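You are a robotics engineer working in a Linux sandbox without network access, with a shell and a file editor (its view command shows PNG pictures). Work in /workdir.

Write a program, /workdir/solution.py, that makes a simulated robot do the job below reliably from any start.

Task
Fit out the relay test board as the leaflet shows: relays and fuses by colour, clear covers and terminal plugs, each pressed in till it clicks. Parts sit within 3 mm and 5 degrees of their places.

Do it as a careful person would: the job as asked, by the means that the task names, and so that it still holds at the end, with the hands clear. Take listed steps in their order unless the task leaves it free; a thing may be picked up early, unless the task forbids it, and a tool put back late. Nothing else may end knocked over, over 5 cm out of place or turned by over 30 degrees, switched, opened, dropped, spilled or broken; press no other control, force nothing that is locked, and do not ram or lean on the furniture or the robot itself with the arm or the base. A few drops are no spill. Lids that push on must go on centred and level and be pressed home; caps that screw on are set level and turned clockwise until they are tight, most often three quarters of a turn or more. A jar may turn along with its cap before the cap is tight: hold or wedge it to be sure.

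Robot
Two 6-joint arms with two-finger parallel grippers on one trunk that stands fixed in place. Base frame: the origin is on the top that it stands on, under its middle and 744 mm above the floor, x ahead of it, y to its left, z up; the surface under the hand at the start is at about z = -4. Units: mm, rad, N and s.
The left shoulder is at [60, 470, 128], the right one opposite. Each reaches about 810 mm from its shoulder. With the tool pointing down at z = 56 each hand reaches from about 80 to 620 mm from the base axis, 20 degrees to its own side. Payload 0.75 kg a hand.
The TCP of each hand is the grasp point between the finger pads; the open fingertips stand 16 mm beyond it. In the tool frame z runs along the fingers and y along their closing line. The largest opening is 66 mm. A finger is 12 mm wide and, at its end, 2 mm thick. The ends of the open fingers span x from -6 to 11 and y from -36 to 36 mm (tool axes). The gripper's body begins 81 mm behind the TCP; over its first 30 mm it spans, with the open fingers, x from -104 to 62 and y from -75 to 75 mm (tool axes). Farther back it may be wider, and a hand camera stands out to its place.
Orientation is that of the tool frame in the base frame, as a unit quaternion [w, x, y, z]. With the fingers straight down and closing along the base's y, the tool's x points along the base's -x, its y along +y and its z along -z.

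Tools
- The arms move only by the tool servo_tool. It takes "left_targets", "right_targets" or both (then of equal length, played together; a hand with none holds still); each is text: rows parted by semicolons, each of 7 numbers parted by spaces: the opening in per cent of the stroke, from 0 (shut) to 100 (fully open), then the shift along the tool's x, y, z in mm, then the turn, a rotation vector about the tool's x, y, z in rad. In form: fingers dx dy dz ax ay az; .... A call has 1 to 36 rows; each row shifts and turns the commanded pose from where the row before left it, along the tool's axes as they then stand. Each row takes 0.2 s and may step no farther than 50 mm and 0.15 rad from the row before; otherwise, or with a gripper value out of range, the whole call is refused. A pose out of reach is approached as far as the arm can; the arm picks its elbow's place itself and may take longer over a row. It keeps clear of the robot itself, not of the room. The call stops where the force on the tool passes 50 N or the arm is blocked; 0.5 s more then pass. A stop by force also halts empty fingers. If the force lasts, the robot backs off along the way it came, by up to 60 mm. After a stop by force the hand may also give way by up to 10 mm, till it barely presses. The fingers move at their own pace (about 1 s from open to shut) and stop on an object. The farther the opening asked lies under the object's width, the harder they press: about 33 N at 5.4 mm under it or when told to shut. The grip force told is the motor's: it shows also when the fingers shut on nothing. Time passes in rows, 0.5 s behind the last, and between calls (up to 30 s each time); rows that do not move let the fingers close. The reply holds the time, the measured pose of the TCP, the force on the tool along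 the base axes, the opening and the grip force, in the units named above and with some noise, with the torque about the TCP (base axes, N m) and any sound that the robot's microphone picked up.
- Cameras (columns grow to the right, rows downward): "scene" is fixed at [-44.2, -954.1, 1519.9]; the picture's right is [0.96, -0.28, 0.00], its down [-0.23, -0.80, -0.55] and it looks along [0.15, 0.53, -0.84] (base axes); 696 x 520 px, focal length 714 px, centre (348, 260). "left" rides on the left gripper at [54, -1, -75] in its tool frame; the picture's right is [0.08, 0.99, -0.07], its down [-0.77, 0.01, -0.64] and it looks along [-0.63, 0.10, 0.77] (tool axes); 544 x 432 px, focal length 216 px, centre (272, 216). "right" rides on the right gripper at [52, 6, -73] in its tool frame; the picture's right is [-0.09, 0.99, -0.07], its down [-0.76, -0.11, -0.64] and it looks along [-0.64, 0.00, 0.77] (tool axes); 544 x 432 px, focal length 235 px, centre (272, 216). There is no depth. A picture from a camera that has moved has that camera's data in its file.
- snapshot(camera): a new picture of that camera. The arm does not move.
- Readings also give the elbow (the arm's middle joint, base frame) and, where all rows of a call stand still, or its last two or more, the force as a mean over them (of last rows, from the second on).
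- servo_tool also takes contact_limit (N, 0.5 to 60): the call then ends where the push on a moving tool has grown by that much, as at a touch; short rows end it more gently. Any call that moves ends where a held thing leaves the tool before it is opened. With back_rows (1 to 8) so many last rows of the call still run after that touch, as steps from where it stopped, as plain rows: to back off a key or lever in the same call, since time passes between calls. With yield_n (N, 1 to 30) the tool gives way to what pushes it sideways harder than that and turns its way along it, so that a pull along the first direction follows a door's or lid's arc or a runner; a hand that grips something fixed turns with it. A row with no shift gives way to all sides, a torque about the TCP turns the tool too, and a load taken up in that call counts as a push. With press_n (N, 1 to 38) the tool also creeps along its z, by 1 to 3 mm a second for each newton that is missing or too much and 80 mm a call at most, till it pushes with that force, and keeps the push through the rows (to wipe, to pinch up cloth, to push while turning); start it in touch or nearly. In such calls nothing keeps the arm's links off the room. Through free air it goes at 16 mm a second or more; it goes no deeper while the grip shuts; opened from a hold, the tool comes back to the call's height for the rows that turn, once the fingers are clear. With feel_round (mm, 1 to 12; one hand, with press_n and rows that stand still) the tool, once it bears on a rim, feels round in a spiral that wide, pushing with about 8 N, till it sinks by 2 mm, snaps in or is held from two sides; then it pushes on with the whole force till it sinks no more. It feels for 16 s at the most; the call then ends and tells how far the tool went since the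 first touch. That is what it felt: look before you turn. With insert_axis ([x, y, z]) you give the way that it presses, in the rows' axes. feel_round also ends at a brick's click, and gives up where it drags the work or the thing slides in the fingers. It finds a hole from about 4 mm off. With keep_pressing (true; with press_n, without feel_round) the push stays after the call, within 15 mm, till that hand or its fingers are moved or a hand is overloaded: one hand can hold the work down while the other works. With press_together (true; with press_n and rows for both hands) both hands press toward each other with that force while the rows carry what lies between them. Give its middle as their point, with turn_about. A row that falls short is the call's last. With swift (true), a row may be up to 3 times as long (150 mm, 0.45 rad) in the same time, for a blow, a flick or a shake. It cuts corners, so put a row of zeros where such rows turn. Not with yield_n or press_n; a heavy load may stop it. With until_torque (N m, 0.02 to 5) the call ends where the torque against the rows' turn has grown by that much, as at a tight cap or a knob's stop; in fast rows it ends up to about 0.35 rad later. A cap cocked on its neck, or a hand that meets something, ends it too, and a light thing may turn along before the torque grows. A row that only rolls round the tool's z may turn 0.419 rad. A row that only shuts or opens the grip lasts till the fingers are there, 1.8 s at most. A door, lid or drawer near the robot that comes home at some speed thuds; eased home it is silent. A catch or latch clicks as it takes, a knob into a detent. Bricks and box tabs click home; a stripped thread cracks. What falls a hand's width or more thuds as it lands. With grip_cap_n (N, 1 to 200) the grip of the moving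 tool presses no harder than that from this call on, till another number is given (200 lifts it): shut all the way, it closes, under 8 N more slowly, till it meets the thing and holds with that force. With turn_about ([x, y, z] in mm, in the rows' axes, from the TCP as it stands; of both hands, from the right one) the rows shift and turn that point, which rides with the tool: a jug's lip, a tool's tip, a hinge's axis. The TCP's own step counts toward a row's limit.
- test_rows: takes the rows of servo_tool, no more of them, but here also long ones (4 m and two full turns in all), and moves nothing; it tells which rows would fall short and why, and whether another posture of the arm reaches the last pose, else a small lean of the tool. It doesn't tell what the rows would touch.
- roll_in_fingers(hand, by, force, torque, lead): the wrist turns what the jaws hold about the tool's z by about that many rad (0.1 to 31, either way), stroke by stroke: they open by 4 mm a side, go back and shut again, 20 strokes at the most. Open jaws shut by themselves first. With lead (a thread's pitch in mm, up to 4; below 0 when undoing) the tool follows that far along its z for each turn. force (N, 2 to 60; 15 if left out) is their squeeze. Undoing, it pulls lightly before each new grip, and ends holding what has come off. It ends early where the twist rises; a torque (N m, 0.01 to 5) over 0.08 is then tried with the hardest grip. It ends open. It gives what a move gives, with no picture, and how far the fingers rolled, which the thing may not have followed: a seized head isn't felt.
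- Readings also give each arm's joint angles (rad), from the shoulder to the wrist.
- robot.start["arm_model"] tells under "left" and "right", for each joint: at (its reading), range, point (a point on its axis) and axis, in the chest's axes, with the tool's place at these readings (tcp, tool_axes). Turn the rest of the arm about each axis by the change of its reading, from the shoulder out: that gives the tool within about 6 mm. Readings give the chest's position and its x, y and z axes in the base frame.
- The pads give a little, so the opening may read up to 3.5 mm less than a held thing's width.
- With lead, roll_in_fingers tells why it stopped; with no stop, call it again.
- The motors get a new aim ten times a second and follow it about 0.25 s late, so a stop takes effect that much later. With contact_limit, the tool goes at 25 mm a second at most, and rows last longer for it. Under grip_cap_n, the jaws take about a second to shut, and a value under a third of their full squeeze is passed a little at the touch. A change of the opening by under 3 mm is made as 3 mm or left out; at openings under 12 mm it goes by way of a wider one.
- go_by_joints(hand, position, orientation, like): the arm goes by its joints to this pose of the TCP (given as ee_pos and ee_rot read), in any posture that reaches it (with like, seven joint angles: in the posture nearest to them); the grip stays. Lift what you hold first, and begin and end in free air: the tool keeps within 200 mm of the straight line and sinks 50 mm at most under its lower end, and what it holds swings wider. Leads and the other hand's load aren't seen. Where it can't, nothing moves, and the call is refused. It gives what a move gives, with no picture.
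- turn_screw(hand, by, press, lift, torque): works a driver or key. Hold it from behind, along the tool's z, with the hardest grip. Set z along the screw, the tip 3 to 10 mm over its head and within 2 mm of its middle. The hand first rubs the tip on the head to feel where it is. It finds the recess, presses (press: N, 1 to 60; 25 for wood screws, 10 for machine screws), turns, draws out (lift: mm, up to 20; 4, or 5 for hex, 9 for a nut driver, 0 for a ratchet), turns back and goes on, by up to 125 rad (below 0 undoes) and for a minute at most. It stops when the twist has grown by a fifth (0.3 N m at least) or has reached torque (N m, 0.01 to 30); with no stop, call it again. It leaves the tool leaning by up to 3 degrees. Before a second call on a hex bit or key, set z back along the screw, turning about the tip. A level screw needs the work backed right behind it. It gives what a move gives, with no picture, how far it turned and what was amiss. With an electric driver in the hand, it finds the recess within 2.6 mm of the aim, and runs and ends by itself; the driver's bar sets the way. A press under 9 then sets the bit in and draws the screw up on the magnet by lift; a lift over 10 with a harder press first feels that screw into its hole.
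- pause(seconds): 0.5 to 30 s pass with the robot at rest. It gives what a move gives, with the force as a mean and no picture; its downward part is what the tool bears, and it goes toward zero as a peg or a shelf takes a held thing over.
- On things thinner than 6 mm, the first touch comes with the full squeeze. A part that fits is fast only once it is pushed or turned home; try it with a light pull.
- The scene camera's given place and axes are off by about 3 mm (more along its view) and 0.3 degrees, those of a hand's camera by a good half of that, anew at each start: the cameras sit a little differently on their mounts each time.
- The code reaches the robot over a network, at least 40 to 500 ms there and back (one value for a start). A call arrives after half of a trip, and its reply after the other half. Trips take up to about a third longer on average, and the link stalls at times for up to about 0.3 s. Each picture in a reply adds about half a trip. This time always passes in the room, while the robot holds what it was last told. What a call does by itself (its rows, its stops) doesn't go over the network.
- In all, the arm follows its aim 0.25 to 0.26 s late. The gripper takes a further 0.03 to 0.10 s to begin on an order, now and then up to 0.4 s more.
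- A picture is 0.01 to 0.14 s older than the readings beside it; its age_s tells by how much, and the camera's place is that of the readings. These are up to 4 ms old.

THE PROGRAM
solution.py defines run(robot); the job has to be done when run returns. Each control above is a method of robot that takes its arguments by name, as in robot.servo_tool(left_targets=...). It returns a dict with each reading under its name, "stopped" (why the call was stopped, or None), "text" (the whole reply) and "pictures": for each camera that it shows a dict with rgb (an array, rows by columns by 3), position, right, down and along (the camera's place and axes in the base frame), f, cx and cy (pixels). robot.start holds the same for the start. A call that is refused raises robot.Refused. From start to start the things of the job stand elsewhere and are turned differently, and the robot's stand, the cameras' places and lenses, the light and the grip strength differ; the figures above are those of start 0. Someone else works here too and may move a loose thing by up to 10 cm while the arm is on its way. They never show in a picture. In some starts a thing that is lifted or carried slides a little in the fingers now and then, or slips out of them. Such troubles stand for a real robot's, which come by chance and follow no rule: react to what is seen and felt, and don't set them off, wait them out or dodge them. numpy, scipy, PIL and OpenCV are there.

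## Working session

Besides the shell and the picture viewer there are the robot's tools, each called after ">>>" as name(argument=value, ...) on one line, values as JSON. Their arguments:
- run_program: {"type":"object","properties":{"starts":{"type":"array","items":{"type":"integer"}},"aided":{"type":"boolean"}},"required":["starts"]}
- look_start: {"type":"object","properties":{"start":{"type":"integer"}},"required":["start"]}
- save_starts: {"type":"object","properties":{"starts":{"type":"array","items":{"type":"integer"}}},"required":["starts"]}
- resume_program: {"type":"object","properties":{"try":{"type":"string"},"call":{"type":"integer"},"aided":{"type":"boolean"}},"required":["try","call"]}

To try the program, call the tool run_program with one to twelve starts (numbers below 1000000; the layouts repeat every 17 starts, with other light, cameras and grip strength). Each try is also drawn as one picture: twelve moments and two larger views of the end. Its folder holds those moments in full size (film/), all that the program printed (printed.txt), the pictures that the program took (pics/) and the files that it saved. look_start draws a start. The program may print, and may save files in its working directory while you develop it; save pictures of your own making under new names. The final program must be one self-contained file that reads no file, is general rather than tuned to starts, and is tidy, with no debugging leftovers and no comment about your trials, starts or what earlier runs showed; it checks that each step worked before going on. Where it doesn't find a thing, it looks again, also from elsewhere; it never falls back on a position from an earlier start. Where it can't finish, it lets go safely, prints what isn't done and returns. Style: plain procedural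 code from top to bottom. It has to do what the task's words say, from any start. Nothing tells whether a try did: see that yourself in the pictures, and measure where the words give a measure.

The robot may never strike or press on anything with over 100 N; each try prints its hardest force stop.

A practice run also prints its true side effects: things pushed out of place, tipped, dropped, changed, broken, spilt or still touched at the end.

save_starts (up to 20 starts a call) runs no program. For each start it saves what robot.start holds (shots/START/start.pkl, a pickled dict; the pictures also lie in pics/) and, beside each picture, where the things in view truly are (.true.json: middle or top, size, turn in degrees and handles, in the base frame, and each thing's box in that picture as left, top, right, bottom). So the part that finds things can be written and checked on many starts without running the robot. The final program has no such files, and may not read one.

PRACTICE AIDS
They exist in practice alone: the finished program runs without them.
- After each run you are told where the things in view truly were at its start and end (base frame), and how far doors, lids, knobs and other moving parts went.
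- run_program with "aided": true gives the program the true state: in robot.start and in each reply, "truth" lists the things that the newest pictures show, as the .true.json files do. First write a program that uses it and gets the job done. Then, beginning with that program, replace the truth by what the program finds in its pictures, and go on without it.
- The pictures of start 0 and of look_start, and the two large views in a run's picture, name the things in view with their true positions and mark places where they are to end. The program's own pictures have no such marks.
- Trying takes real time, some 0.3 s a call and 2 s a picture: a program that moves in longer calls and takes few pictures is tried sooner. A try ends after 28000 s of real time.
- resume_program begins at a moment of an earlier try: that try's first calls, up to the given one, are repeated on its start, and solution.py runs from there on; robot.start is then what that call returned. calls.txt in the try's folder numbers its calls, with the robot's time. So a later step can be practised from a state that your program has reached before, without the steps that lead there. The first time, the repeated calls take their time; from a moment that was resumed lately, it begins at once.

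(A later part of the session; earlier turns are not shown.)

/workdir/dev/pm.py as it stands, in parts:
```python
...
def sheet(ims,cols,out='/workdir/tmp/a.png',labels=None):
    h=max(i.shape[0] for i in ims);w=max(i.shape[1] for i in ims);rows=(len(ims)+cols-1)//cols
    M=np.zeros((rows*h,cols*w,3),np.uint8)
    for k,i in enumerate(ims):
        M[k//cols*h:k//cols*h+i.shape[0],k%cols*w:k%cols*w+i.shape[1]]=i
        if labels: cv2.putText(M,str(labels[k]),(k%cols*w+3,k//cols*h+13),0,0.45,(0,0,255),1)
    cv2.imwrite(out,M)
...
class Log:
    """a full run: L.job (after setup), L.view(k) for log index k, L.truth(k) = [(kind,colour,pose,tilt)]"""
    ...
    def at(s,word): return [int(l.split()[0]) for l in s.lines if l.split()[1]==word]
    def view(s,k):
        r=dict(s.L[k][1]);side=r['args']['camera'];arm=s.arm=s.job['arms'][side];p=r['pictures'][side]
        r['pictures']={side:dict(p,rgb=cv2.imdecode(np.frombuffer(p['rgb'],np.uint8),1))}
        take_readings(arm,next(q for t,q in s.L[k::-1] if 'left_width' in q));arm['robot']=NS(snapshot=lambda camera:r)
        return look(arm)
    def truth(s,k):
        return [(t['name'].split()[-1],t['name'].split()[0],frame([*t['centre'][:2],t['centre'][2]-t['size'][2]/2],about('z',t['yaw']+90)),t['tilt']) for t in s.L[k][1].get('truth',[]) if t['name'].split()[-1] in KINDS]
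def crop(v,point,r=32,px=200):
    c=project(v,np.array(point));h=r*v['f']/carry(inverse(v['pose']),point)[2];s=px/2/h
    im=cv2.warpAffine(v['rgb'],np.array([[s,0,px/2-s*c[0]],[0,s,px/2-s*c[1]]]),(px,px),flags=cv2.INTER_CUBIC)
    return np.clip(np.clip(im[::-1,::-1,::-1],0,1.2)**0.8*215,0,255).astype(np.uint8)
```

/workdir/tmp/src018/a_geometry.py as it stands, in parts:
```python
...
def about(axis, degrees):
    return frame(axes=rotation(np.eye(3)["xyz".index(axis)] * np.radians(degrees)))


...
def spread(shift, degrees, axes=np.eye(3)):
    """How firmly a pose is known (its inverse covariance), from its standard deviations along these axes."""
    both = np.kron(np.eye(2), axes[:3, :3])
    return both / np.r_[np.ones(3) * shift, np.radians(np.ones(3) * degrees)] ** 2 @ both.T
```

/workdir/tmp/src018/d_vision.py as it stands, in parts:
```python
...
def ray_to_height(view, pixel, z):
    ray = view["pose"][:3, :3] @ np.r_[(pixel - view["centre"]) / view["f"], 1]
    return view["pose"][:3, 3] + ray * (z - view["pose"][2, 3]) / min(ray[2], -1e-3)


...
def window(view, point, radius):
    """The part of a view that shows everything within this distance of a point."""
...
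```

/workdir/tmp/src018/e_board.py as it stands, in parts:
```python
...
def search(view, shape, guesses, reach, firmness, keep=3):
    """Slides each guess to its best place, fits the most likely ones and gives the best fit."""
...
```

```bash
cd /workdir && cat src/h_work.py src/i_run.py
```

```text
# ---------------------------------------------------------------- taking a part

def nearer_arm(job, point):
    return job["arms"]["left" if point[1] > 0 else "right"]


def inspect(job, part):
    """Looks closely at a part, from its front; gives the part as it lies now, if it is still there."""
    point, period = middle_of(part), KINDS[part["kind"]]["period"]
    sides = [(0, period, 35, -35, 180), (120, -120, 80, -80)][:1 + part["astray"]]
    facing = heading(part["pose"]) if tilt(part["pose"]) < 45 else 0
    views = [look_at(job, nearer_arm(job, point), point, 175, facing + np.array(yaws), -16) for yaws in sides]
    forget(job, part)
    fresh = identify(job, views, point, part["kind"], part["colour"], part["astray"], expected=True)
    debug("inspect", part["astray"], fresh and (fresh["colour"], fresh["quality"], fresh["score"], heading(fresh["pose"]), tilt(fresh["pose"])), TRUTH(part["pose"]))
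    if fresh:
        fresh.update(tried=part["tried"], rank=part["rank"], inspected=True)
        job["parts"].append(fresh)
        clear_ground(job, fresh)
    note_parts(job, spot_parts(job, views[0], point, 110))
    return fresh


def parts_for(job, seat):
    return [part for part in job["parts"] if part["kind"] == seat["kind"]
            and (part["colour"] == seat["colour"] or part["kind"] == "relay" and "inspected" not in part)]


def look_for(job, kind, places):
    """Looks at one place after another till a part of this kind is found that wasn't known."""
    for number, place in enumerate(places):
        point = np.r_[place[:2], job["floor"] + 20]
        view = look_at(job, nearer_arm(job, point), point, 230, ((0, 40, -40), (90, -90))[number % 2])
        sighted = spot_parts(job, view, point, 170, [kind], astray=True)
        debug("look_for", point, [(middle_of(part).round(), part["quality"], part["score"], tilt(part["pose"])) for part in sighted])
        for part in sorted(sighted, key=score_of, reverse=True)[:2]:
            if all(apart(part, other) > 20 for other in job["parts"]) and inspect(job, part):
                return


def holding(arm):
    return arm["opening"] == 0 and arm["width"] > 3


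def see_near(view, part, inspected):
    """Finds the part from just above it, starting from the pose in which it was inspected."""
    view = window(view, middle_of(part), 55)
    lean = 3 if part["astray"] or part.get("seated") else 0.8
    firmness = spread((4, 4, 2.5), (lean, lean, 8))
    rough = max((track(view, part["shape"], swivelled(part, about("z", yaw)), 15, firmness) for yaw in (0, -15, 15)), key=quality_of)
    prior = nudged(inspected, gap(inspected, rough["pose"]) * (1, 1, 0, 0, 0, 1))
    return dict(fit(view, part["shape"], prior, firmness, start=rough["pose"], reaches=(3, 2)), score=rough["score"])


def note_grip(arm, part, hold):
    """Notes how the part sits in the fingers, which have centred and squared it."""
    held = inverse(arm["pose"]) @ part["pose"] @ centre_of(part)
    squared = gap(held, inverse(hold) @ centre_of(part)) * (0, 1, 0, 1, 0, part["kind"] != "relay")
    part["held"] = part["gripped"] = nudged(held, squared) @ inverse(centre_of(part))
    part["clarity"], part["bias"] = 0.45, np.zeros(3)


def credence(arm, before, after):
    """How believable a slide from one pose to another is: things mostly slide straight up or down in the fingers."""
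    tip = carry(arm["pose"], TIP)
    step = np.r_[carry(after @ inverse(before), tip) - tip, gap(before, after)[3:]]
    return np.exp(-0.04 * step @ spread((3, 3, 8), 10) @ step)


def see_held(view, arm, part, others=(), hints=()):
    """Measures how the part sits in the fingers: much as it was gripped, unless it has clearly slid."""
    view, shape = window(view, carry(arm["pose"], TIP), 55), part["shape"]
    firm, loose = [spread((shift, 0.5, shift), (1, pitch, 4 if part["kind"] == "relay" else 1.5), arm["pose"])
                   for shift, pitch in ((1.1, 1), (6, 10))]
    gripped, before = arm["pose"] @ part["gripped"], arm["pose"] @ part["held"]
    found = max((fit(view, shape, gripped, firm, others, pose, (4, 2)) for pose in (gripped, before)), key=quality_of)
    guesses = [before]
    if found["quality"] < 0.88 * part["clarity"]:
        guesses = [arm["pose"] @ frame(TIP + (x, 0, z)) @ about("y", pitch) @ frame(-TIP) @ part["held"]
                   for x, z, pitch in product((0, -4, 4), (0, -4, 4, -8, 8), (0, -12, 12))]
    fits = [fit(view, shape, pose, loose, others, reaches=(7, 3, 2)) for pose in [*guesses, *hints]]
    slid = max((dict(one, score=one["quality"] * credence(arm, gripped, one["pose"])) for one in fits), key=score_of)
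    if slid["score"] > 1.2 * found["quality"]:
        debug("SLID", found["quality"], slid["quality"], gap(part["gripped"], inverse(arm["pose"]) @ slid["pose"]) * (1, 1, 1, 57, 57, 57))
        found, part["gripped"] = slid, inverse(arm["pose"]) @ slid["pose"]
    part["pose"], part["clarity"] = found["pose"], max(found["quality"], 0.95 * part["clarity"])
    part["held"] = inverse(arm["pose"]) @ part["pose"]


def take(job, part, move):
    """Grips the part and lifts it; false if it isn't in the fingers afterwards."""
    arm, (hold, width) = move["arm"], hold_of(part, move["grasp"])
    above = up(carry(part["pose"], part["shape"]["corners"])[:, 2].max() - carry(part["pose"] @ hold, TIP)[2] + 9)
    arm["opening"] = min(width + 22, STROKE)
    if not travel(job, arm, up(HEADROOM) @ part["pose"] @ hold):
        return False
    arm["opening"], inspected = move["take"], part["pose"]
    for _ in range(3):
        glide(arm, above @ part["pose"] @ hold, 8)
        found = see_near(look(arm), part, inspected)
        debug("near", found["quality"], found["score"], gap(part["pose"], found["pose"]) * (1, 1, 1, 57, 57, 57),
              gap(above @ found["pose"] @ hold, arm["pose"])[:3], TRUTH(found["pose"]))
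        if found["quality"] < 0.17 or found["score"] < 0.5:
            return False
        part["pose"] = found["pose"]
        if np.linalg.norm(gap(arm["pose"], above @ part["pose"] @ hold) * (1, 1, 0.3, 10, 10, 20)) < 3.5:
            break
    for _ in range(4):
        glide(arm, part["pose"] @ hold, 6, free=False)
        miss = gap(part["pose"] @ hold, arm["pose"])[:3]
        debug("down", miss, arm["force"])
        if miss[2] > 6:
            return False
        if np.linalg.norm(miss * (1, 1, 0.7)) < 1.8:
            break
    grip(arm, 0)
    debug("grip", arm["width"], width)
    if not -6 < arm["width"] - width < 2.5:
        grip(arm, max(move["take"], arm["width"] + 6))
        return False
    forget(job, part)
    note_grip(arm, part, hold)
    glide(arm, up(HEADROOM) @ arm["pose"], 8)
    if holding(arm):
        see_held(look(arm), arm, part)
        debug("held", part["clarity"], gap(inverse(hold), part["held"]) * (1, 1, 1, 57, 57, 57), TRUTH(part["pose"]))
    return holding(arm)


def let_go(arm, opening):
    relax(arm)
    grip(arm, max(opening, arm["width"] + 6))
    glide(arm, up(HEADROOM) @ arm["pose"], 8)


def load_of(part):
    corners = part["shape"]["corners"][::3]
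    return carry(part["held"], np.vstack([corners, corners * (1, 1, 0)]))


def put_down(job, arm, part, rest, opening):
    """Stands or lays the part on a free spot; false if it was lost on the way."""
    goal = rest @ inverse(part["held"])
    if travel(job, arm, up(HEADROOM) @ goal, load_of(part)) and glide(arm, up(8) @ goal):
        glide(arm, up(-3) @ goal, 3, free=False)
    if not holding(arm):
        return False
    job["parts"].append(dict(part, pose=arm["pose"] @ part["held"], astray=True, seated=False))
    let_go(arm, opening)
    return True


# ---------------------------------------------------------------- fitting a part

def see_board(job, view, part):
    """Where the board shows in a view taken close to it."""
    others = fixtures(job)[1:] + [(part["shape"], part["pose"])] * (part["kind"] != "cover")
    found = fit(view, job["plate"], job["board"], spread(2, 0.7), others)
    debug("   board", found["quality"], found["support"], gap(job["board"], found["pose"]) * (1, 1, 1, 57, 57, 57))
    return found["pose"] if found["quality"] > 0.3 else job["board"]


def gauge(job, arm, part, place, hints=()):
    """Looks at the held part over its seat; gives the seat's pose and the part's offset from it."""
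    view = look(arm)
    board = see_board(job, view, dict(part, pose=arm["pose"] @ part["held"]))
    see_held(view, arm, part, [(job["plate"], board)], hints)
    seat = frame(part["bias"]) @ board @ place
    offset = gap(np.eye(4), inverse(seat) @ part["pose"])
    debug("gauge", offset * (1, 1, 1, 57, 57, 57), "q", part["clarity"], "held", gap(part["gripped"], part["held"]) * (1, 1, 1, 57, 57, 57),
          "F", arm["force"][2], TRUTH(part["pose"]))
    return seat, offset


def note_touch(arm, part, seat, height):
    """A part that is stuck on a rim, yet seems this much above it, shows how far the camera misjudges its distance.

    Gives the seat's pose as it appears with that bias.
    """
    sight, before = unit(gap(arm["pose"] @ arm["eye"], part["pose"])[:3]), part["bias"]
    if abs(height) < 3.5:
        part["bias"] = sight * np.clip((before[2] + 0.8 * height) / sight[2], -4, 4)
        debug("BIAS", part["bias"])
    return frame(part["bias"] - before) @ seat


def lower_in(job, arm, part, place):
    """Guides the part's foot past each rim of its seat; gives the seat's pose, or None if it didn't go in."""
    seat, offset = gauge(job, arm, part, place)
    rims = np.array(KINDS[part["kind"]]["rims"]) * job["size"]
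    for rim in rims:
        drift, astray, patience = np.zeros(3), True, 1 if rim < 7.5 else 6
        for attempt in range(12):
            aside, lean = np.linalg.norm(offset[:2] * (1, 0.7)), np.linalg.norm(offset[3:])
            if arm["clicked"] or offset[2] < rim - (3 if attempt < 2 else 2.2) and lean < 0.1:
                break
            if rim == rims[-1] and attempt >= patience and offset[2] < rim + 0.5 - 0.7 * aside and aside < 1.6 and lean < 0.07:
                break
            if attempt % 4 == 3 and not astray:
                seat = note_touch(arm, part, seat, offset[2] - rim)
            astray = aside > 3 or lean > 0.07 or attempt % 4 == 3
            glide(arm, seat @ frame(-drift) @ up(rim + 3 if astray else max(rim - 5, 2)) @ inverse(part["held"]), 4, astray)
            if not astray and offset[2] < rim + 1.5 and attempt and holding(arm):
                wiggle(arm, 1 + 0.15 * attempt)
            if not holding(arm):
                return None
            seat, offset = gauge(job, arm, part, place)
            drift[:2] = np.clip(drift[:2] + 0.3 * offset[:2], -1.5, 1.5)
        else:
            return None
    return seat


def press_in(job, arm, part, place):
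    """Presses the held part into its seat; gives the seat's pose once it has clicked or stands well inside."""
    rim = KINDS[part["kind"]]["rims"][-1] * job["size"]
    for attempt in range(3):
        seat = lower_in(job, arm, part, place) if holding(arm) else None
        if seat is None:
            return None
        if attempt:
            wiggle(arm, 1 + attempt)
        bear_down(arm, up(seat[2, 3] - part["pose"][2, 3]) @ arm["pose"], 27)
        if arm["clicked"] or not holding(arm):
            return seat
        seat, offset = gauge(job, arm, part, place, [seat @ up(2)])
        centred = np.linalg.norm(offset[:2]) < max(3, 0.6 * (rim - offset[2]))
        if -3 < offset[2] < rim - 2.2 + attempt and centred and np.linalg.norm(offset[3:]) < 0.12:
            return seat
        note_touch(arm, part, seat, offset[2] - rim)
        glide(arm, up(max(rim + 3 - offset[2], 0)) @ arm["pose"], 4)
    return None


def push_home(arm, part, seat):
    """Presses on the top of a part with the shut fingertips, for more force than the grip passes on."""
    x, z = np.array(KINDS[part["kind"]]["top"]) * part["shape"]["size"]
    edge = TIP - (np.clip(50 * arm["pose"][2, 0], -4.9, 4.9), 0, 0)
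    home = frame(carry(seat, (x, 0, z)), arm["pose"]) @ frame(-edge)
    grip(arm, 0)
    for _ in range(3):
        glide(arm, up(11) @ home, 8)
        if np.linalg.norm(gap(home, arm["pose"])[:2]) < 1.3:
            break
    glide(arm, up(2) @ home, 3, free=False)
    bear_down(arm, home, 43)
    glide(arm, up(40) @ home, 8)


def insert(job, part, move):
    """Sets the part into its seat, presses it and lets go; false if it doesn't get that far."""
    arm, above = move["arm"], up(KINDS[part["kind"]]["rims"][0] * job["size"] + 6) @ job["board"] @ move["place"]
    arm["clicked"] = False
    if not travel(job, arm, up(HEADROOM) @ job["board"] @ move["place"] @ hold_of(part, move["grasp"])[0], load_of(part)):
        return False
    glide(arm, above @ inverse(part["held"]), 8)
    seat = press_in(job, arm, part, move["place"])
    if seat is None:
        return False
    part["pose"] = frame(-part["bias"]) @ seat
    let_go(arm, move["leave"])
    if not arm["clicked"]:
        push_home(arm, part, part["pose"])
    return True


def check_seat(job, arm, seat):
    """Looks whether a part stands squarely in the seat; gives its pose if so."""
    grip(arm, STROKE)
    view = look(arm)
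    board = see_board(job, view, dict(seat, pose=job["board"] @ seat["place"]))
    found = fit(view, seat["shape"], board @ seat["place"], spread((0.7, 0.7, 2), 4), fixtures(job, up(-0.5) @ board), reaches=(5, 3))
    offset = gap(board @ seat["place"], found["pose"])
    debug("check", found["quality"], offset * (1, 1, 1, 57, 57, 57), TRUTH(found["pose"]))
    return board @ seat["place"] if found["quality"] > 0.26 and np.linalg.norm(offset[3:]) < 0.1 else None


def press_again(job, seat):
    """Presses once more on a fitted part; its seat is to be filled anew if it is gone."""
    seat["done"], part = False, dict(seat, pose=job["board"] @ seat["place"])
    grasps = grasps_at(job, part, part["pose"])
    key = cheapest_usable(job, part, grasps, grasps, part["pose"])[1]
    if key and travel(job, job["arms"][key[0]], up(HEADROOM) @ part["pose"] @ hold_of(part, key[1])[0]):
        arm = job["arms"][key[0]]
        arm["clicked"], pose = False, check_seat(job, arm, seat)
        if pose is None:
            return
        push_home(arm, part, pose)
    seat["done"] = True


def secure(job, place):
    """If more parts are fitted than have clicked and not popped since, presses on those near this place."""
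    fitted = [seat for seat in job["seats"] if seat["done"]]
    covered = [seat["channel"] for seat in fitted if seat["kind"] == "cover"]
    exposed = [seat for seat in fitted if seat["kind"] != "relay" or seat["channel"] not in covered]
    for seat in sorted(exposed, key=lambda seat: np.linalg.norm(gap(seat["place"], place)[:2]))[:4]:
        if unclicked(job) > job["unsecured"]:
            press_again(job, seat)
    job["unsecured"] = unclicked(job)


def unclicked(job):
    return sum(seat["done"] for seat in job["seats"]) - sum(sum(arm["sounds"]) for arm in job["arms"].values())


def misfit(job, part, seat):
    """How unlikely a part is to click in a seat. Covers go in the order of their row, from one end or the other."""
    wanted = seat["channel"] if job["row"] > 0 else 5 - seat["channel"]
    return 10 * part["tried"].count(seat["name"]) + (abs(part["rank"] - wanted) if part["rank"] else 0.5)


def pair_up(job, empty):
    """The part and the seat to try next. A part that didn't click in one seat is tried in the others."""
    parts, seat = parts_for(job, empty[0]), empty[0]
    for part in parts:
        if part.get("seated") or 0 < len(part["tried"]) < 4:
            return part, min(empty[::-1], key=lambda seat: misfit(job, part, seat))
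    if seat["kind"] == "cover":
        return min(parts, key=lambda part: misfit(job, part, seat)), seat
    there = grasps_at(job, parts[0], job["board"] @ seat["place"])
    return min(parts, key=lambda part: min(cheapest(grasps_at(job, part, part["pose"]), there)[0], 99)
               + 200 * (part["colour"] != seat["colour"]) + 50 * len(part["tried"])
               - 100 * on_board(job, middle_of(part))), seat


def fit_part(job, part, seat):
    """Takes the part to its seat, or to a place on the way there, and notes what has become of it."""
    move = plan_move(job, part, seat)
    if move is None:
        part["tried"] = part["tried"] + [seat["name"]]
        return
    arm, origin = move["arm"], part["pose"]
    if take(job, part, move):
        if part["kind"] in ("relay", "cover") and not part["astray"] and not part.get("seated"):
            job["vacated"].append(origin[:3, 3])
        pops = arm["sounds"].count(-1)
        if move["rest"] is None and insert(job, part, move):
            stands = check_seat(job, arm, seat) is not None
            seat["done"] = arm["clicked"] and (stands or arm["sounds"].count(-1) == pops)
            order = (part["rank"] == seat["channel"]) - (part["rank"] == 5 - seat["channel"])
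            job["row"] += order * (2 if seat["done"] else -1)
            if stands and not seat["done"]:
                job["parts"].append(dict(part, seated=True, tried=part["tried"] + [seat["name"]]))
            if stands or seat["done"]:
                return
        elif holding(arm):
            glide(arm, up(45 * (move["rest"] is None)) @ arm["pose"], 8)
            if put_down(job, arm, part, spare_place(job, part, move, origin), move["take"]):
                return
    where = arm["pose"][:3, 3]
    debug("LOST", where)
    glide(arm, up(45) @ arm["pose"], 8)
    forget(job, part)
    look_for(job, part["kind"], [where, where])


def fill(job, seats):
    """Fills the seats of one step of the leaflet, going on from what the cameras show whenever something fails."""
    for _ in range(5 * len(seats) + 3):
        empty = [seat for seat in seats if not seat["done"]]
        if empty and not parts_for(job, seats[0]):
            look_for(job, seats[0]["kind"], [np.array((x, y)) for y in (0, 200, -200, 390, -390) for x in (200, 400, 90)])
        if not empty or not parts_for(job, seats[0]):
            return
        known, seat = pair_up(job, empty)
        debug("=== fill", seat["name"], known["tried"])
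        part = known if known.get("seated") else inspect(job, known)
        if part is None and len(parts_for(job, seat)) < len(empty):
            look_for(job, known["kind"], [middle_of(known)] * 2)
        elif part and part["colour"] == seat["colour"]:
            fit_part(job, part, seat)
            secure(job, seat["place"])


# ---------------------------------------------------------------- the job

SURVEY = ((180, 290, 0, 15), (410, 340, 0, 15), (400, 200, -90, -15), (230, 110, -70, -10),
          (270, 130, 75, -10), (300, 280, 0, 15))
STEPS = (("relay", "blue"), ("relay", "yellow"), ("cover", "clear"), ("fuse", "blue"), ("fuse", "red"), ("plug", "green"))


def survey(job):
    """Looks over the bench from high up with both hands; gives the views, or None if no board shows."""
    views = []
    for arm in job["arms"].values():
        mount_camera(arm)
    for arm in sorted(job["arms"].values(), key=lambda arm: -abs(arm["pose"][1, 3])):
        park(job, arm)
    for arm in job["arms"].values():
        for x, y, yaw, pitch in SURVEY:
            travel(job, arm, tool_at((x, y * arm["sign"], 255), yaw * arm["sign"], pitch))
            views.append((arm, look(arm)))
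    for arm, view in views[2:4] + views[8:10] + views:
        if len(arm["sightings"]) < 2 and "searched" not in view:
            view["searched"] = True
            view = located(arm, view)
            found = spot_board(view, mesh(board_faces(), job["size"]))
            debug("spot", found["quality"], found["support"])
            if found["quality"] > 0.4 and found["support"] > 60:
                note_sighting(job, arm, view, found)
    return views if "board" in job else None


def take_stock(job, views):
    """Finds the parts and whatever else stands on the bench in the survey's views."""
    job["floor"] = job["board"][2, 3] - 14.5 * job["size"]
    job["shapes"] = {(kind, colour): mesh(facts["faces"](colour), job["size"])
                     for kind, facts in KINDS.items() for colour in facts["colours"]}
    job["plate"], job["parts"] = mesh(board_faces(), job["size"]), []
    views = [(arm, located(arm, view)) for arm, view in views]
    note_parts(job, [part for arm, view in views for part in spot_parts(job, view, np.array([270, 300 * arm["sign"]]), 300)])
    lined_up = [part for part in job["parts"] if [other["kind"] for other in neighbours_of(job, part)].count(part["kind"]) > 1]
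    likely = sorted(lined_up, key=lambda part: -part["score"] - 0.05 * part["seen"])
    job["parts"] = [part for kind in KINDS for part in [part for part in likely if part["kind"] == kind][:len(CHANNELS)]]
    covers = [part for part in job["parts"] if part["kind"] == "cover"]
    for rank, part in enumerate(sorted(covers, key=lambda part: -abs(part["pose"][1, 3])), 1):
        part["rank"] = rank
    survey_clutter(job, [view for _, view in views])
    debug("stock", len(job["parts"]), [(p["kind"], p["seen"], round(p["score"], 2)) for p in job["parts"]])


def study_board(job):
    """Views the board closely from several sides, to calibrate both arms and read the seats' colour labels."""
    labels = [(kind, y) for kind in ("relay", "fuse") for y in CHANNELS]
    warmth = np.zeros(len(labels))
    for arm in list(job["arms"].values())[::-1]:
        for distance, yaw, pitch in ((215, 0, -25), (170, 0, 5), (160, -75, 0), (160, 75, 10)):
            target = carry(job["board"], (0, 20 * arm["sign"], 0))
            view = look_at(job, arm, target, distance, [heading(job["board"]) + yaw * arm["sign"]], pitch)
            plate = mesh(board_faces(), job["size"])
            found = search(view, plate, [job["board"]], 20, spread(8, 3))
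            if found["quality"] < 0.42:
                found = spot_board(view, plate)
            debug("study", found["quality"], found["support"])
            if found["quality"] > 0.4:
                marks = mesh([face for kind, y in labels for face in label_faces(kind, y, "white")], job["size"])
                shown = draw(view, [(marks, found["pose"]), (plate, found["pose"])] + view["fingers"], 1)[0]
                warmth += [tone(view["rgb"][shown == number])[:, 2].sum() for number in range(len(labels))]
                note_sighting(job, arm, view, found)
    debug("labels", warmth)
    return {label: KINDS[label[0]]["colours"][int(warm > 0)] for label, warm in zip(labels, warmth)}


def lay_out_seats(job, labels):
    marks = [face for (kind, y), colour in labels.items() for face in label_faces(kind, y, colour)]
    job["plate"] = mesh(board_faces() + marks, job["size"])
    for (kind, facts), (number, y) in product(KINDS.items(), enumerate(CHANNELS, 1)):
        colour = labels.get((kind, y), facts["colours"][0])
        job["seats"].append({"name": "%s %s %d" % (colour, kind, number), "kind": kind, "colour": colour, "done": False,
                             "channel": number, "shape": job["shapes"][kind, colour],
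                             "place": frame(np.insert(facts["seat"], 1, y) * job["size"])})


def main(robot):
    job = {"arms": {side: arm_of(robot, side) for side in ("left", "right")}, "size": 1.0, "row": 0.5, "unsecured": 0,
           "parts": [], "seats": [], "vacated": [], "clutter": np.zeros((650, 375), np.float32)}
    views = survey(job)
    if views is None:
        print("Nothing is done: the board was not found.")
        return
    take_stock(job, views)
    labels = study_board(job)
    take_stock(job, views)
    lay_out_seats(job, labels)
    SAVE(job)
    for step in STEPS * 2:
        bare = [seat["channel"] for seat in job["seats"] if seat["kind"] == "relay" and not seat["done"]]
        seats = [seat for seat in job["seats"] if (seat["kind"], seat["colour"]) == step
                 and not (seat["kind"] == "cover" and seat["channel"] in bare)]
        side = sum(part["pose"][1, 3] for part in job["parts"] if part["kind"] == step[0])
        fill(job, sorted(seats, key=lambda seat: seat["place"][1, 3] * side))
    for arm in job["arms"].values():
        park(job, arm)
    missing = [seat["name"] for seat in job["seats"] if not seat["done"]]
    print("Not fitted: " + ", ".join(missing) if missing else "All parts are fitted.")
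```

```bash
cd /workdir && cat dev/rec.py dev/build.py dev/drop.py dev/lg.sh dev/st.py dev/ed.py && ls runs | tail -30 && df -h . | tail -1
```

```text
import pickle, time
np.set_printoptions(suppress=True,linewidth=250,precision=2,legacy='1.25')
LIMIT=4500;LOG=[];THINGS=[];T0=time.time()
class Rec:
    def __init__(s,robot): s.r=robot; s.start=robot.start; s.Refused=robot.Refused; LOG.append(('start',robot.start))
    def __getattr__(s,name):
        def call(**kw):
            if time.time()-T0>LIMIT: raise SystemExit('dev time limit')
            r=getattr(s.r,name)(**kw); c=dict(r); c['args']=kw
            if c.get('pictures'): c['pictures']={k:dict(p,rgb=cv2.imencode('.jpg',p['rgb'],[cv2.IMWRITE_JPEG_QUALITY,97,cv2.IMWRITE_JPEG_SAMPLING_FACTOR,cv2.IMWRITE_JPEG_SAMPLING_FACTOR_444])[1].tobytes()) for k,p in c['pictures'].items()}
            if c.get('truth') and name=='snapshot': THINGS[:]=c['truth']
            LOG.append(('snap' if name=='snapshot' else name,c))
            if name!='snapshot':
                n=[l for l in r['text'].split('\n') if re.search('heard|reach|stop|left the|slip|short|block',l) and not l.startswith(('truth','stops so far'))]
                if n or r['stopped']: debug('  !',r['stopped'],n)
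            return r
        return call
def run(robot):
    try: main(Rec(robot))
    except SystemExit as e: print(e)
    finally: debug('end',time.time()-T0,time.process_time());pickle.dump(LOG,open('log.pkl','wb'))
def debug(*a):
    with open('debug.txt','a') as f: print(len(LOG)-1,*[np.round(x,1) if isinstance(x,np.ndarray) else round(float(x),2) if isinstance(x,(float,np.floating)) else x for x in a],file=f)
def TRUTH(pose):
    T=[t for t in THINGS if 'tray' not in t['name']]
    if not T: return ''
    p=carry(pose,(0,0,17));T.sort(key=lambda t:np.linalg.norm(t['centre']-p));t=T[0]
    return 'T:%s %s y%d t%d'%(t['name'].split()[-1][:3],' '.join('%d'%v for v in t['centre']),wrapped(t['yaw']+90),t['tilt'])
def SAVE(job):
    j=dict(job,arms={s:{k:v for k,v in a.items() if k!='robot'} for s,a in job['arms'].items()});pickle.dump(j,open('job.pkl','wb'))
import sys,glob
F=sorted(glob.glob('/workdir/src/*.py'))
open('/workdir/solution.py','w').write(''.join(open(f).read() for f in F+['/workdir/dev/rec.py']+sys.argv[1:]))

# fault injection: lets two random parts go while lifted or carried
_send,_take=send,take;DROP={'n':0,'left':None}
def take(job,part,move):
    if 'at' not in DROP:
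        DROP['rng']=np.random.default_rng(int(abs(job['board'][0,3]*1000)));DROP['at']=[DROP['rng'].integers(1,9),DROP['rng'].integers(10,18)]
    DROP['n']+=1;DROP['left']=int(DROP['rng'].random()<0.65) if DROP['n'] in DROP['at'] else None
    return _take(job,part,move)
def send(arm,aims,free=False):
    if DROP['left'] is not None and holding(arm) and len(aims)>3:
        DROP['left']-=1
        if DROP['left']<0:
            DROP['left']=None;k=DROP['rng'].integers(3,len(aims)+1)
            _send(arm,aims[:k]);debug('DROP',arm['pose'][:3,3]);grip(arm,arm['width']+9);grip(arm,0)
            return False
    return _send(arm,aims,free)
#!/bin/bash
# lg.sh RUN from to [pattern]
awk -v a=$2 -v b=$3 '$1>=a && $1<=b' /workdir/runs/$1/debug.txt | grep -v "^[0-9]*    board\|travel\|every row is\|None \['stops so far[^']*'\]$" | sed "s/'stops so far[^']*',* *//; s/  */ /g; s/\[ /[/g; s/ \]/]/g; s/\([0-9]\)\.\([] ]\)/\1\2/g; s/\(\.[0-9]\)[0-9]\{3,\}/\1/g; s/-0\([] ]\)/0\1/g" | grep -E "${4:-.}" | cut -c1-170
# st.py RUN [from to] : short story; routine fits are one word
import sys,re
run=sys.argv[1];lo,hi=(int(sys.argv[2]),int(sys.argv[3])) if len(sys.argv)>2 else (0,99999)
eps=[]
for l in open('/workdir/runs/%s/debug.txt'%run):
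    w=l.split();k=int(w[0]);T=l[l.index('T:')+2:].strip() if 'T:' in l else ''
    if w[1]=='===': eps.append([k,w[3][0]+w[4][0]+w[5],[],False])
    if not eps: continue
    e=eps[-1];s=None;odd=True
    if w[1]=='inspect':
        m=re.findall(r'-?\d+\.\d+(?:e-?\d+)?',l.split('T:')[0]);odd=w[2]=='True' or not m
        s='i(%s|%s)'%('%.2f y%d t%d'%(float(m[1]),float(m[2]),float(m[3])) if m else '-',T) if odd else 'i'
    elif w[1]=='plan': m=re.search(r"\('(.)\w+', \((.*?)\)\)",l);s='P%.0f%s%s%s'%(float(w[2]),m[1],m[2].replace(' ',''),'' if 'seat' in l else '>rest');odd='seat' not in l
    elif w[1]=='near': odd=False;s='n%.2f'%float(w[2]) if float(w[2])<0.3 else None
    elif w[1]=='grip': odd=False;s='g%.0f/%.0f'%(float(w[2]),float(w[3])) if not -6<float(w[2])-float(w[3])<2.5 else None
    elif w[1]=='gauge': s='.';odd=False
    elif w[1]=='look_for': s='L%d'%l.count('array')
    elif w[1]=='DROP': s='DROP'+str([int(float(x)) for x in re.findall(r'-?\d+\.\d*',l)]).replace(' ','')
    elif w[1] in('LOST','SLID','BIAS','REFUSED'): s=w[1]
    elif w[1]=='!' and 'stopped' in l: s='STOP'
    elif w[1]=='!' and 'heard' in l: s=' '.join(re.findall('snap|pop|thud',l));odd=s!='snap'
    if s: e[2].append(s);e[3]|=odd or e[2].count('.')>7
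out=''
for k,n,s,odd in eps:
    if lo<=k<=hi: out+=('\n%d %s: %s\n'%(k,n,re.sub(r'(L0 ){3,}',lambda m:'L0x%d '%(len(m[0])//3),' '.join(s).replace('. ','.')+' ')) if odd else n+' ')
print(run,out.replace('\n\n','\n'))
def sub(f,a,b):
    s=open('/workdir/src/'+f).read();assert a in s,(f,a);open('/workdir/src/'+f,'w').write(s.replace(a,b))
def cut(f,a,b,new):
    s=open('/workdir/src/'+f).read();i=s.index(a);j=s.index(b,i) if b else len(s);open('/workdir/src/'+f,'w').write(s[:i]+new+s[j:])
017_start2
017_start3
017_start4
017_start6
017_start7
017_start9
018_start17
018_start18
018_start19
018_start20
018_start21
018_start23
018_start24
018_start27
018_start3
018_start31
018_start32
018_start7
019_start19
019_start20
019_start22
019_start25
019_start26
019_start27
019_start28
019_start29
019_start30
019_start32
019_start33
019_start41
/dev/vda        252G  8.0G   74G  10% /
```

```bash
cd /workdir && sed -n '/^class Log/,$p' dev/pm.py; grep -n "^def " dev/pm.py; cat tmp/q.py; cat dev/embed.py
```

```text
class Log:
    """a full run: L.job (after setup), L.view(k) for log index k, L.truth(k) = [(kind,colour,pose,tilt)]"""
    def __init__(s,run):
        s.L=pickle.load(open('/workdir/runs/%s/log.pkl'%run,'rb'));s.job=pickle.load(open('/workdir/runs/%s/job.pkl'%run,'rb'))
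        s.snaps=[k for k,(t,r) in enumerate(s.L) if t=='snap'];j=s.job
        j['shapes']={(k,c):mesh(f['faces'](c),j['size']) for k,f in KINDS.items() for c in f['colours']}
        for seat in j['seats']: seat['shape']=j['shapes'][seat['kind'],seat['colour']]
        s.lines=[l.rstrip() for l in open('/workdir/runs/%s/debug.txt'%run)]
    def at(s,word): return [int(l.split()[0]) for l in s.lines if l.split()[1]==word]
    def view(s,k):
        r=dict(s.L[k][1]);side=r['args']['camera'];arm=s.arm=s.job['arms'][side];p=r['pictures'][side]
        r['pictures']={side:dict(p,rgb=cv2.imdecode(np.frombuffer(p['rgb'],np.uint8),1))}
        take_readings(arm,next(q for t,q in s.L[k::-1] if 'left_width' in q));arm['robot']=NS(snapshot=lambda camera:r)
        return look(arm)
    def truth(s,k):
        return [(t['name'].split()[-1],t['name'].split()[0],frame([*t['centre'][:2],t['centre'][2]-t['size'][2]/2],about('z',t['yaw']+90)),t['tilt']) for t in s.L[k][1].get('truth',[]) if t['name'].split()[-1] in KINDS]
def crop(v,point,r=32,px=200):
    c=project(v,np.array(point));h=r*v['f']/carry(inverse(v['pose']),point)[2];s=px/2/h
    im=cv2.warpAffine(v['rgb'],np.array([[s,0,px/2-s*c[0]],[0,s,px/2-s*c[1]]]),(px,px),flags=cv2.INTER_CUBIC)
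    return np.clip(np.clip(im[::-1,::-1,::-1],0,1.2)**0.8*215,0,255).astype(np.uint8)
6:def overlay(view,fits,scale=3,crop=None,rot=True,pad=12):
20:def sheet(ims,cols,out='/workdir/tmp/a.png',labels=None):
27:def refine_dims(builder,par,free,items,damp=1.0):
48:def load(run):
57:def pr(par): print({k:round(float(v),2) for k,v in par.items()})
59:def truth_parts(things):
66:def debug(*a): print(*[np.round(x,2) if isinstance(x,(float,np.ndarray)) else x for x in a])
67:def shot(n):
72:def replay(run):
92:def views(run):
105:def surveyed(n):
125:def furnish(job):
127:def TRUTH(pose): return ''
144:def crop(v,point,r=32,px=200):
exec(open('/workdir/dev/pm.py').read())
debug=lambda *a:0
usable=lambda *a:True
for run in sys.argv[1:]:
    j=pickle.load(open('/workdir/runs/%s/job.pkl'%run,'rb'));out=[]
    for p in j['parts']: p['rank']=0
    for s in j['seats']: s['channel']=int(s['name'][-1])
    for s in j['seats']: s['done']=s['kind'] in('relay','cover')
    j['parts']=[p for p in j['parts'] if p['kind'] in('fuse','plug')]
    for step in STEPS[3:]:
        side=sum(p['pose'][1,3] for p in j['parts'] if p['kind']==step[0])
        S=sorted([s for s in j['seats'] if (s['kind'],s['colour'])==step],key=lambda s:s['place'][1,3]*side)
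        while S and parts_for(j,S[0]):
            p,s=pair_up(j,S);here=grasps_at(j,p,p['pose']);m=plan_move(j,p,s);key=(m['arm']['side'],m['grasp'])
            c=here[key][0]+(grasps_at(j,p,j['board']@m['place'])[key][0] if m['rest'] is None else 100)
            if c>3: out.append('%s%d %s%s %.0f'%(s['kind'][0],s['channel'],key[0][0],str(key[1]).replace(' ',''),c))
            S.pop(0);s['done']=True;forget(j,p)
    print(run[9:],'; '.join(out),flush=True)
# embed.py RUN EXP.py : solution.py = src + rec + saved job + experiment
import sys,glob,zlib,base64
F=sorted(glob.glob('/workdir/src/*.py'))
blob=base64.b64encode(zlib.compress(open('/workdir/runs/%s/job.pkl'%sys.argv[1],'rb').read())).decode()
R='''
import zlib,base64
def restore(robot):
    job=pickle.loads(zlib.decompress(base64.b64decode("%s")));r=robot.pause(seconds=0.5)
    for a in job['arms'].values():
        a['robot']=robot;take_readings(a,r);a['aim']=a['joints'];a['doubt']=1.0
    return job
'''%blob
open('/workdir/solution.py','w').write(''.join(open(f).read() for f in F+['/workdir/dev/rec.py'])+R+open(sys.argv[2]).read())
```

```bash
cd /workdir && python dev/st.py 019_start19 | cut -c1-260 | head -60; grep stock runs/019_start19/debug.txt; grep stock runs/018_start19/debug.txt;  python dev/st.py 018_start19 | cut -c1-260 | head -30
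```

```text
019_start19 br4 
77 br1: i P0l0,0 ...BIAS ....BIAS ....BIAS ....BIAS . 
138 br1: i(1.02 y-44 t0|rel 142 51 15 y-45 t0) P0l0,0 ..snap 
167 yr3: i P0l0,0 DROP[305,57,120] LOST L1 i(0.75 y-9 t168|rel 231 -23 33 y52 t52) 
193 yr3: i(0.75 y174 t167|rel 283 -58 37 y-9 t0) 
199 yr3: i P11l270,0 ....snap L2 i(1.05 y51 t52|rel 231 -23 33 y52 t52) 
249 yr2: i(1.04 y50 t52|rel 231 -23 33 y52 t52) P9r180,0 ...snap 
cc4 cc3 cc2 cc1 bf3 
435 rf1: i P13r0,45 DROP[270,45,150] LOST L1 i(1.12 y144 t87|fus 234 34 27 y-122 t89) 
461 rf1: i(1.00 y-35 t88|fus 234 34 27 y-122 t89) P105l90,-45 LOST L2 i(1.14 y166 t87|fus 241 23 27 y-12 t90) 
484 rf1: i(1.09 y166 t89|fus 241 23 27 y-12 t90) P133l270,-45 STOP LOST L1 i(1.09 y-13 t87|fus 241 23 27 y-12 t90) 
511 rf1: i(1.11 y165 t89|fus 241 23 27 y-12 t90) P100l90,45 LOST L1 i(1.16 y165 t87|fus 241 23 27 y-104 t90) 
533 rf1: i(1.10 y164 t89|fus 241 23 27 y-104 t90) P100l90,45 LOST L2 i(1.08 y165 t87|fus 241 23 27 y-104 t90) 
555 rf1: i(1.16 y164 t89|fus 241 23 27 y-104 t90) P100l90,45 SLID ....snap 
rf2 rf4 gp1 
685 gp2: i(-|plu 103 -216 13 y17 t4) L1 i(0.89 y18 t2|plu 103 -216 13 y17 t4) 
697 gp2: i(-|plu 103 -216 13 y17 t4) L1 i(0.86 y-162 t89|plu 88 -168 13 y17 t4) 
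712 gp2: i P0r0,0 n0.07 LOST L1 i(1.12 y87 t90|plu 162 -267 8 y-13 t90) 
730 gp2: i(1.10 y101 t91|plu 162 -267 8 y-13 t90) P40r180,-45>rest 
757 gp2: i(0.88 y132 t3|plu 291 -156 8 y133 t0) P0r0,0 ...snap 
789 gp3: i(-|plu 88 -168 13 y17 t4) L0 L1 i(-|plu 88 -168 13 y17 t4) L0 L1 i(-|rel 283 -58 37 y-9 t0) L0x4 L1 i(-|plu 88 -168 13 y17 t4) L3 i(0.86 y164 t56|rel 291 -8 37 y-9 t0) 
851 gp3: i(-|rel 283 -58 37 y-9 t0) L4 i(-|bot 476 -323 109 y107 t0) i(-|rel 283 -58 37 y-9 t0) L2 i(-|rel 283 -58 37 y-9 t0) i(0.94 y179 t102|rel 283 -58 37 y-9 t0) 
890 gp3: i(-|rel 283 -58 37 y-9 t0) L2 i(-|rel 291 -8 37 y-9 t0) i(-|rel 283 -58 37 y-9 t0) L2 i(-|rel 283 -58 37 y-9 t0) i(-|rel 283 -58 37 y-9 t0) L0x6 L1 i(0.87 y-158 t92|plu 88 -168 13 y17 t4) 
957 gp3: i(-|plu 88 -168 13 y17 t4) L0x3 L1 i(0.86 y172 t162|rel 283 -58 37 y-9 t0) 
981 gp3: i(-|rel 283 -58 37 y-9 t0) L4 i(-|rel 283 -58 37 y-9 t0) i(-|bot 476 -323 109 y107 t0) L1 i(-|rel 283 -58 37 y-9 t0) L0 L2 i(-|rel 283 -58 37 y-9 t0) i(-|rel 291 -8 37 y-9 t0) L0x4 L1 i(-|plu 88 -168 13 y17 t4) L1 i(-|rel 283 -58 37 y-9 t0) L0x6 L1 i(
1092 gp3: i(0.89 y-161 t88|plu 103 -216 13 y17 t4) P44r270,45>rest n0.23 n0.20 n0.26 g22/15 LOST L0 L1 i(-|plu 101 -217 13 y17 t4) L0 L1 i(-|rel 283 -58 37 y-9 t0) L0x4 L1 i(-|plu 87 -169 13 y17 t4) L2 i(-|rel 283 -58 37 y-9 t0) i(-|rel 283 -58 37 y-9 t0) L0x6
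1202 gp3: i(0.87 y21 t10|plu 101 -217 13 y17 t4) P0r0,0 .....snap L0x6 L1 i(-|plu 86 -168 13 y17 t4) L1 i(-|rel 283 -58 37 y-9 t0) L1 

27 stock 12 [('relay', 4, 1.32), ('relay', 4, 1.29), ('relay', 3, 1.27), ('relay', 2, 1.27), ('cover', 6, 1.73), ('cover', 5, 1.77), ('cover', 4, 1.78), ('cover', 3, 1.76), ('fuse', 5, 0.95), ('fuse', 3, 0.91), ('fuse', 2, 0.83), ('fuse', 1, 0.76)]
52 stock 14 [('relay', 4, 1.33), ('relay', 4, 1.32), ('relay', 3, 1.27), ('relay', 2, 1.28), ('cover', 6, 1.74), ('cover', 4, 1.77), ('cover', 3, 1.77), ('cover', 4, 1.72), ('fuse', 4, 0.95), ('fuse', 3, 0.9), ('fuse', 3, 0.85), ('fuse', 2, 0.77), ('plug', 1, 1.02), ('plug', 1, 0.97)]
27 stock 14 [('relay', 4, 1.33), ('relay', 3, 1.27), ('relay', 4, 1.21), ('relay', 2, 1.23), ('cover', 6, 1.74), ('cover', 5, 1.75), ('cover', 4, 1.77), ('cover', 3, 1.78), ('fuse', 4, 0.95), ('fuse', 3, 0.86), ('fuse', 2, 0.88), ('fuse', 1, 0.73), ('plug', 1, 0.99), ('plug', 1, 0.97)]
52 stock 14 [('relay', 3, 1.33), ('relay', 3, 1.28), ('relay', 3, 1.2), ('relay', 2, 1.24), ('cover', 6, 1.73), ('cover', 5, 1.76), ('cover', 4, 1.77), ('cover', 3, 1.78), ('fuse', 4, 0.94), ('fuse', 3, 0.91), ('fuse', 3, 0.86), ('fuse', 1, 0.75), ('plug', 1, 1.01), ('plug', 1, 1.0)]
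018_start19 br4 br1 yr3 yr2 cc4 cc3 cc2 
243 cc1: i P1l0,0 SLID ...snap 
272 bf3: i P3r0,22 ............snap 
325 rf1: i P16l270,-32 ................. 
393 rf1: i(1.34 y67 t93|fus 131 44 0 y46 t88) P37l180,90>rest 
426 rf1: i(1.43 y-49 t89|fus 143 142 0 y-136 t88) P10l0,45 .... 
```

```bash
cd /workdir && sed -n 1,26p dev/pm.py; sed -n 59,66p dev/pm.py
```

```text
# parametric models + tools for measuring dims (dev only)
import pickle,sys,time,os,json
exec(''.join(open('/workdir/src/'+f).read() for f in sorted(os.listdir('/workdir/src'))))
np.set_printoptions(suppress=True,linewidth=200,precision=2,legacy='1.25')
exec(open('/workdir/dev/models.py').read())
def overlay(view,fits,scale=3,crop=None,rot=True,pad=12):
    im=np.clip(view['rgb'][...,::-1],0,1.2)**0.8*215
    im=cv2.resize(np.clip(im,0,255).astype(np.uint8),None,fx=scale,fy=scale,interpolation=cv2.INTER_CUBIC)
    allp=[]
    for r in fits:
        if 'edges' not in r: continue
        e=r['edges'];P=(project(view,carry(r['pose'],e['points']))+0.5)*scale-0.5;allp.append(P)
        for q,n,h in zip(P,e['outward'],e['hit']):
            t=n[::-1]*(1,-1)*scale*0.7
            cv2.line(im,tuple(np.round((q-t)*8).astype(int)),tuple(np.round((q+t)*8).astype(int)),(0,255,255) if h>0.3 else (255,0,255),1,cv2.LINE_AA,3)
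    if crop is not None and allp:
        P=np.vstack(allp);c=(P.min(0)+P.max(0))/2
        im=cv2.getRectSubPix(im,(int(crop[0]*scale),int(crop[1]*scale)),(float(int(c[0])),float(int(c[1]))))
    return im[::-1,::-1].copy() if rot else im
def sheet(ims,cols,out='/workdir/tmp/a.png',labels=None):
    h=max(i.shape[0] for i in ims);w=max(i.shape[1] for i in ims);rows=(len(ims)+cols-1)//cols
    M=np.zeros((rows*h,cols*w,3),np.uint8)
    for k,i in enumerate(ims):
        M[k//cols*h:k//cols*h+i.shape[0],k%cols*w:k%cols*w+i.shape[1]]=i
        if labels: cv2.putText(M,str(labels[k]),(k%cols*w+3,k//cols*h+13),0,0.45,(0,0,255),1)
    cv2.imwrite(out,M)
def truth_parts(things):
    out=[]
    for t in things:
        k=t['name'].split()[-1]
        if k in KIND: out.append((k,t['name'].split()[0],frame([*t['centre'][:2],t['centre'][2]-t['size'][2]/2],about('z',t['yaw']+90))))
    return out

def debug(*a): print(*[np.round(x,2) if isinstance(x,(float,np.ndarray)) else x for x in a])
```

```bash
cd /workdir && cat > tmp/v1.py <<'E'
exec(open('/workdir/dev/pm.py').read())
L=Log('019_start19');job=L.job
ks=[k for k in L.at('inspect') if 650<k<800]
ims=[];lab=[]
for k in ks:
    v=L.view(k);T=[t for t in L.truth(k) if t[0]=='plug']
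    if not T: continue
    c=ray_to_height(v,v['centre']+(0,-0.42*v['f']),15)
    t=min(T,key=lambda t:np.linalg.norm(t[2][:3,3]-c))
    w=window(v,t[2][:3,3]+(0,0,15),55)
    f=search(w,job['shapes']['plug','green'],[t[2]@about('y',3)],20,spread((6,6,3),(1,1,12)))
    print(k,t[2][:3,3],f['quality'],f['score'],f['pose'][:3,3],v['pose'][:3,3])
    ims.append(crop(v,t[2][:3,3]+(0,0,15),45,260));lab.append(k)
sheet(ims,4,labels=lab)
E
python tmp/v1.py
```

```text
660 [ 139.  -265.     0.5] 0.38729543474477796 0.9051820798379497 [ 133.65 -267.93   -0.34] [  49.74 -267.74  168.23]
688 [ 103.  -216.     1.5] 0.2859361624737239 0.7630881325055168 [  96.16 -220.36    2.65] [  13.76 -237.41  168.63]
697 [ 103.  -216.     1.5] 0.36498360985025335 0.9190157423336551 [  97.43 -219.47    3.03] [ 135.92 -298.61  145.  ]
703 [ 103.  -216.     1.5] 0.39654001870029926 0.9544302941710134 [  96.83 -218.87    1.91] [ 154.32 -282.12  170.75]
712 [  88.  -168.     1.5] 0.3448869380664664 0.8714637651960644 [  82.76 -172.14    2.63] [ 118.75 -246.28  148.06]
715 [ 154.  -304.     0.5] 0.38782848194584013 0.9184122057355135 [ 147.38 -307.78    0.45] [  66.18 -334.    167.87]
730 [ 162.  -267.    -3.5] 0.2879043127953455 0.7412093607974404 [ 151.45 -268.33   -5.78] [ 189.36 -344.93  157.54]
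736 [ 162.  -267.    -3.5] 0.29360762669677076 0.7459069370344565 [ 151.96 -267.7    -5.57] [ 189.12 -348.29  160.24]
764 [ 291.  -156.    -3.5] 0.368498772299254 0.8758948325667854 [ 284.67 -159.28   -1.87] [ 201.65 -172.66  164.31]
795 [  88.  -168.     1.5] 0.3081702461612492 0.816065174139825 [  82.72 -170.92    2.83] [ 122.75 -254.19  163.02]
```

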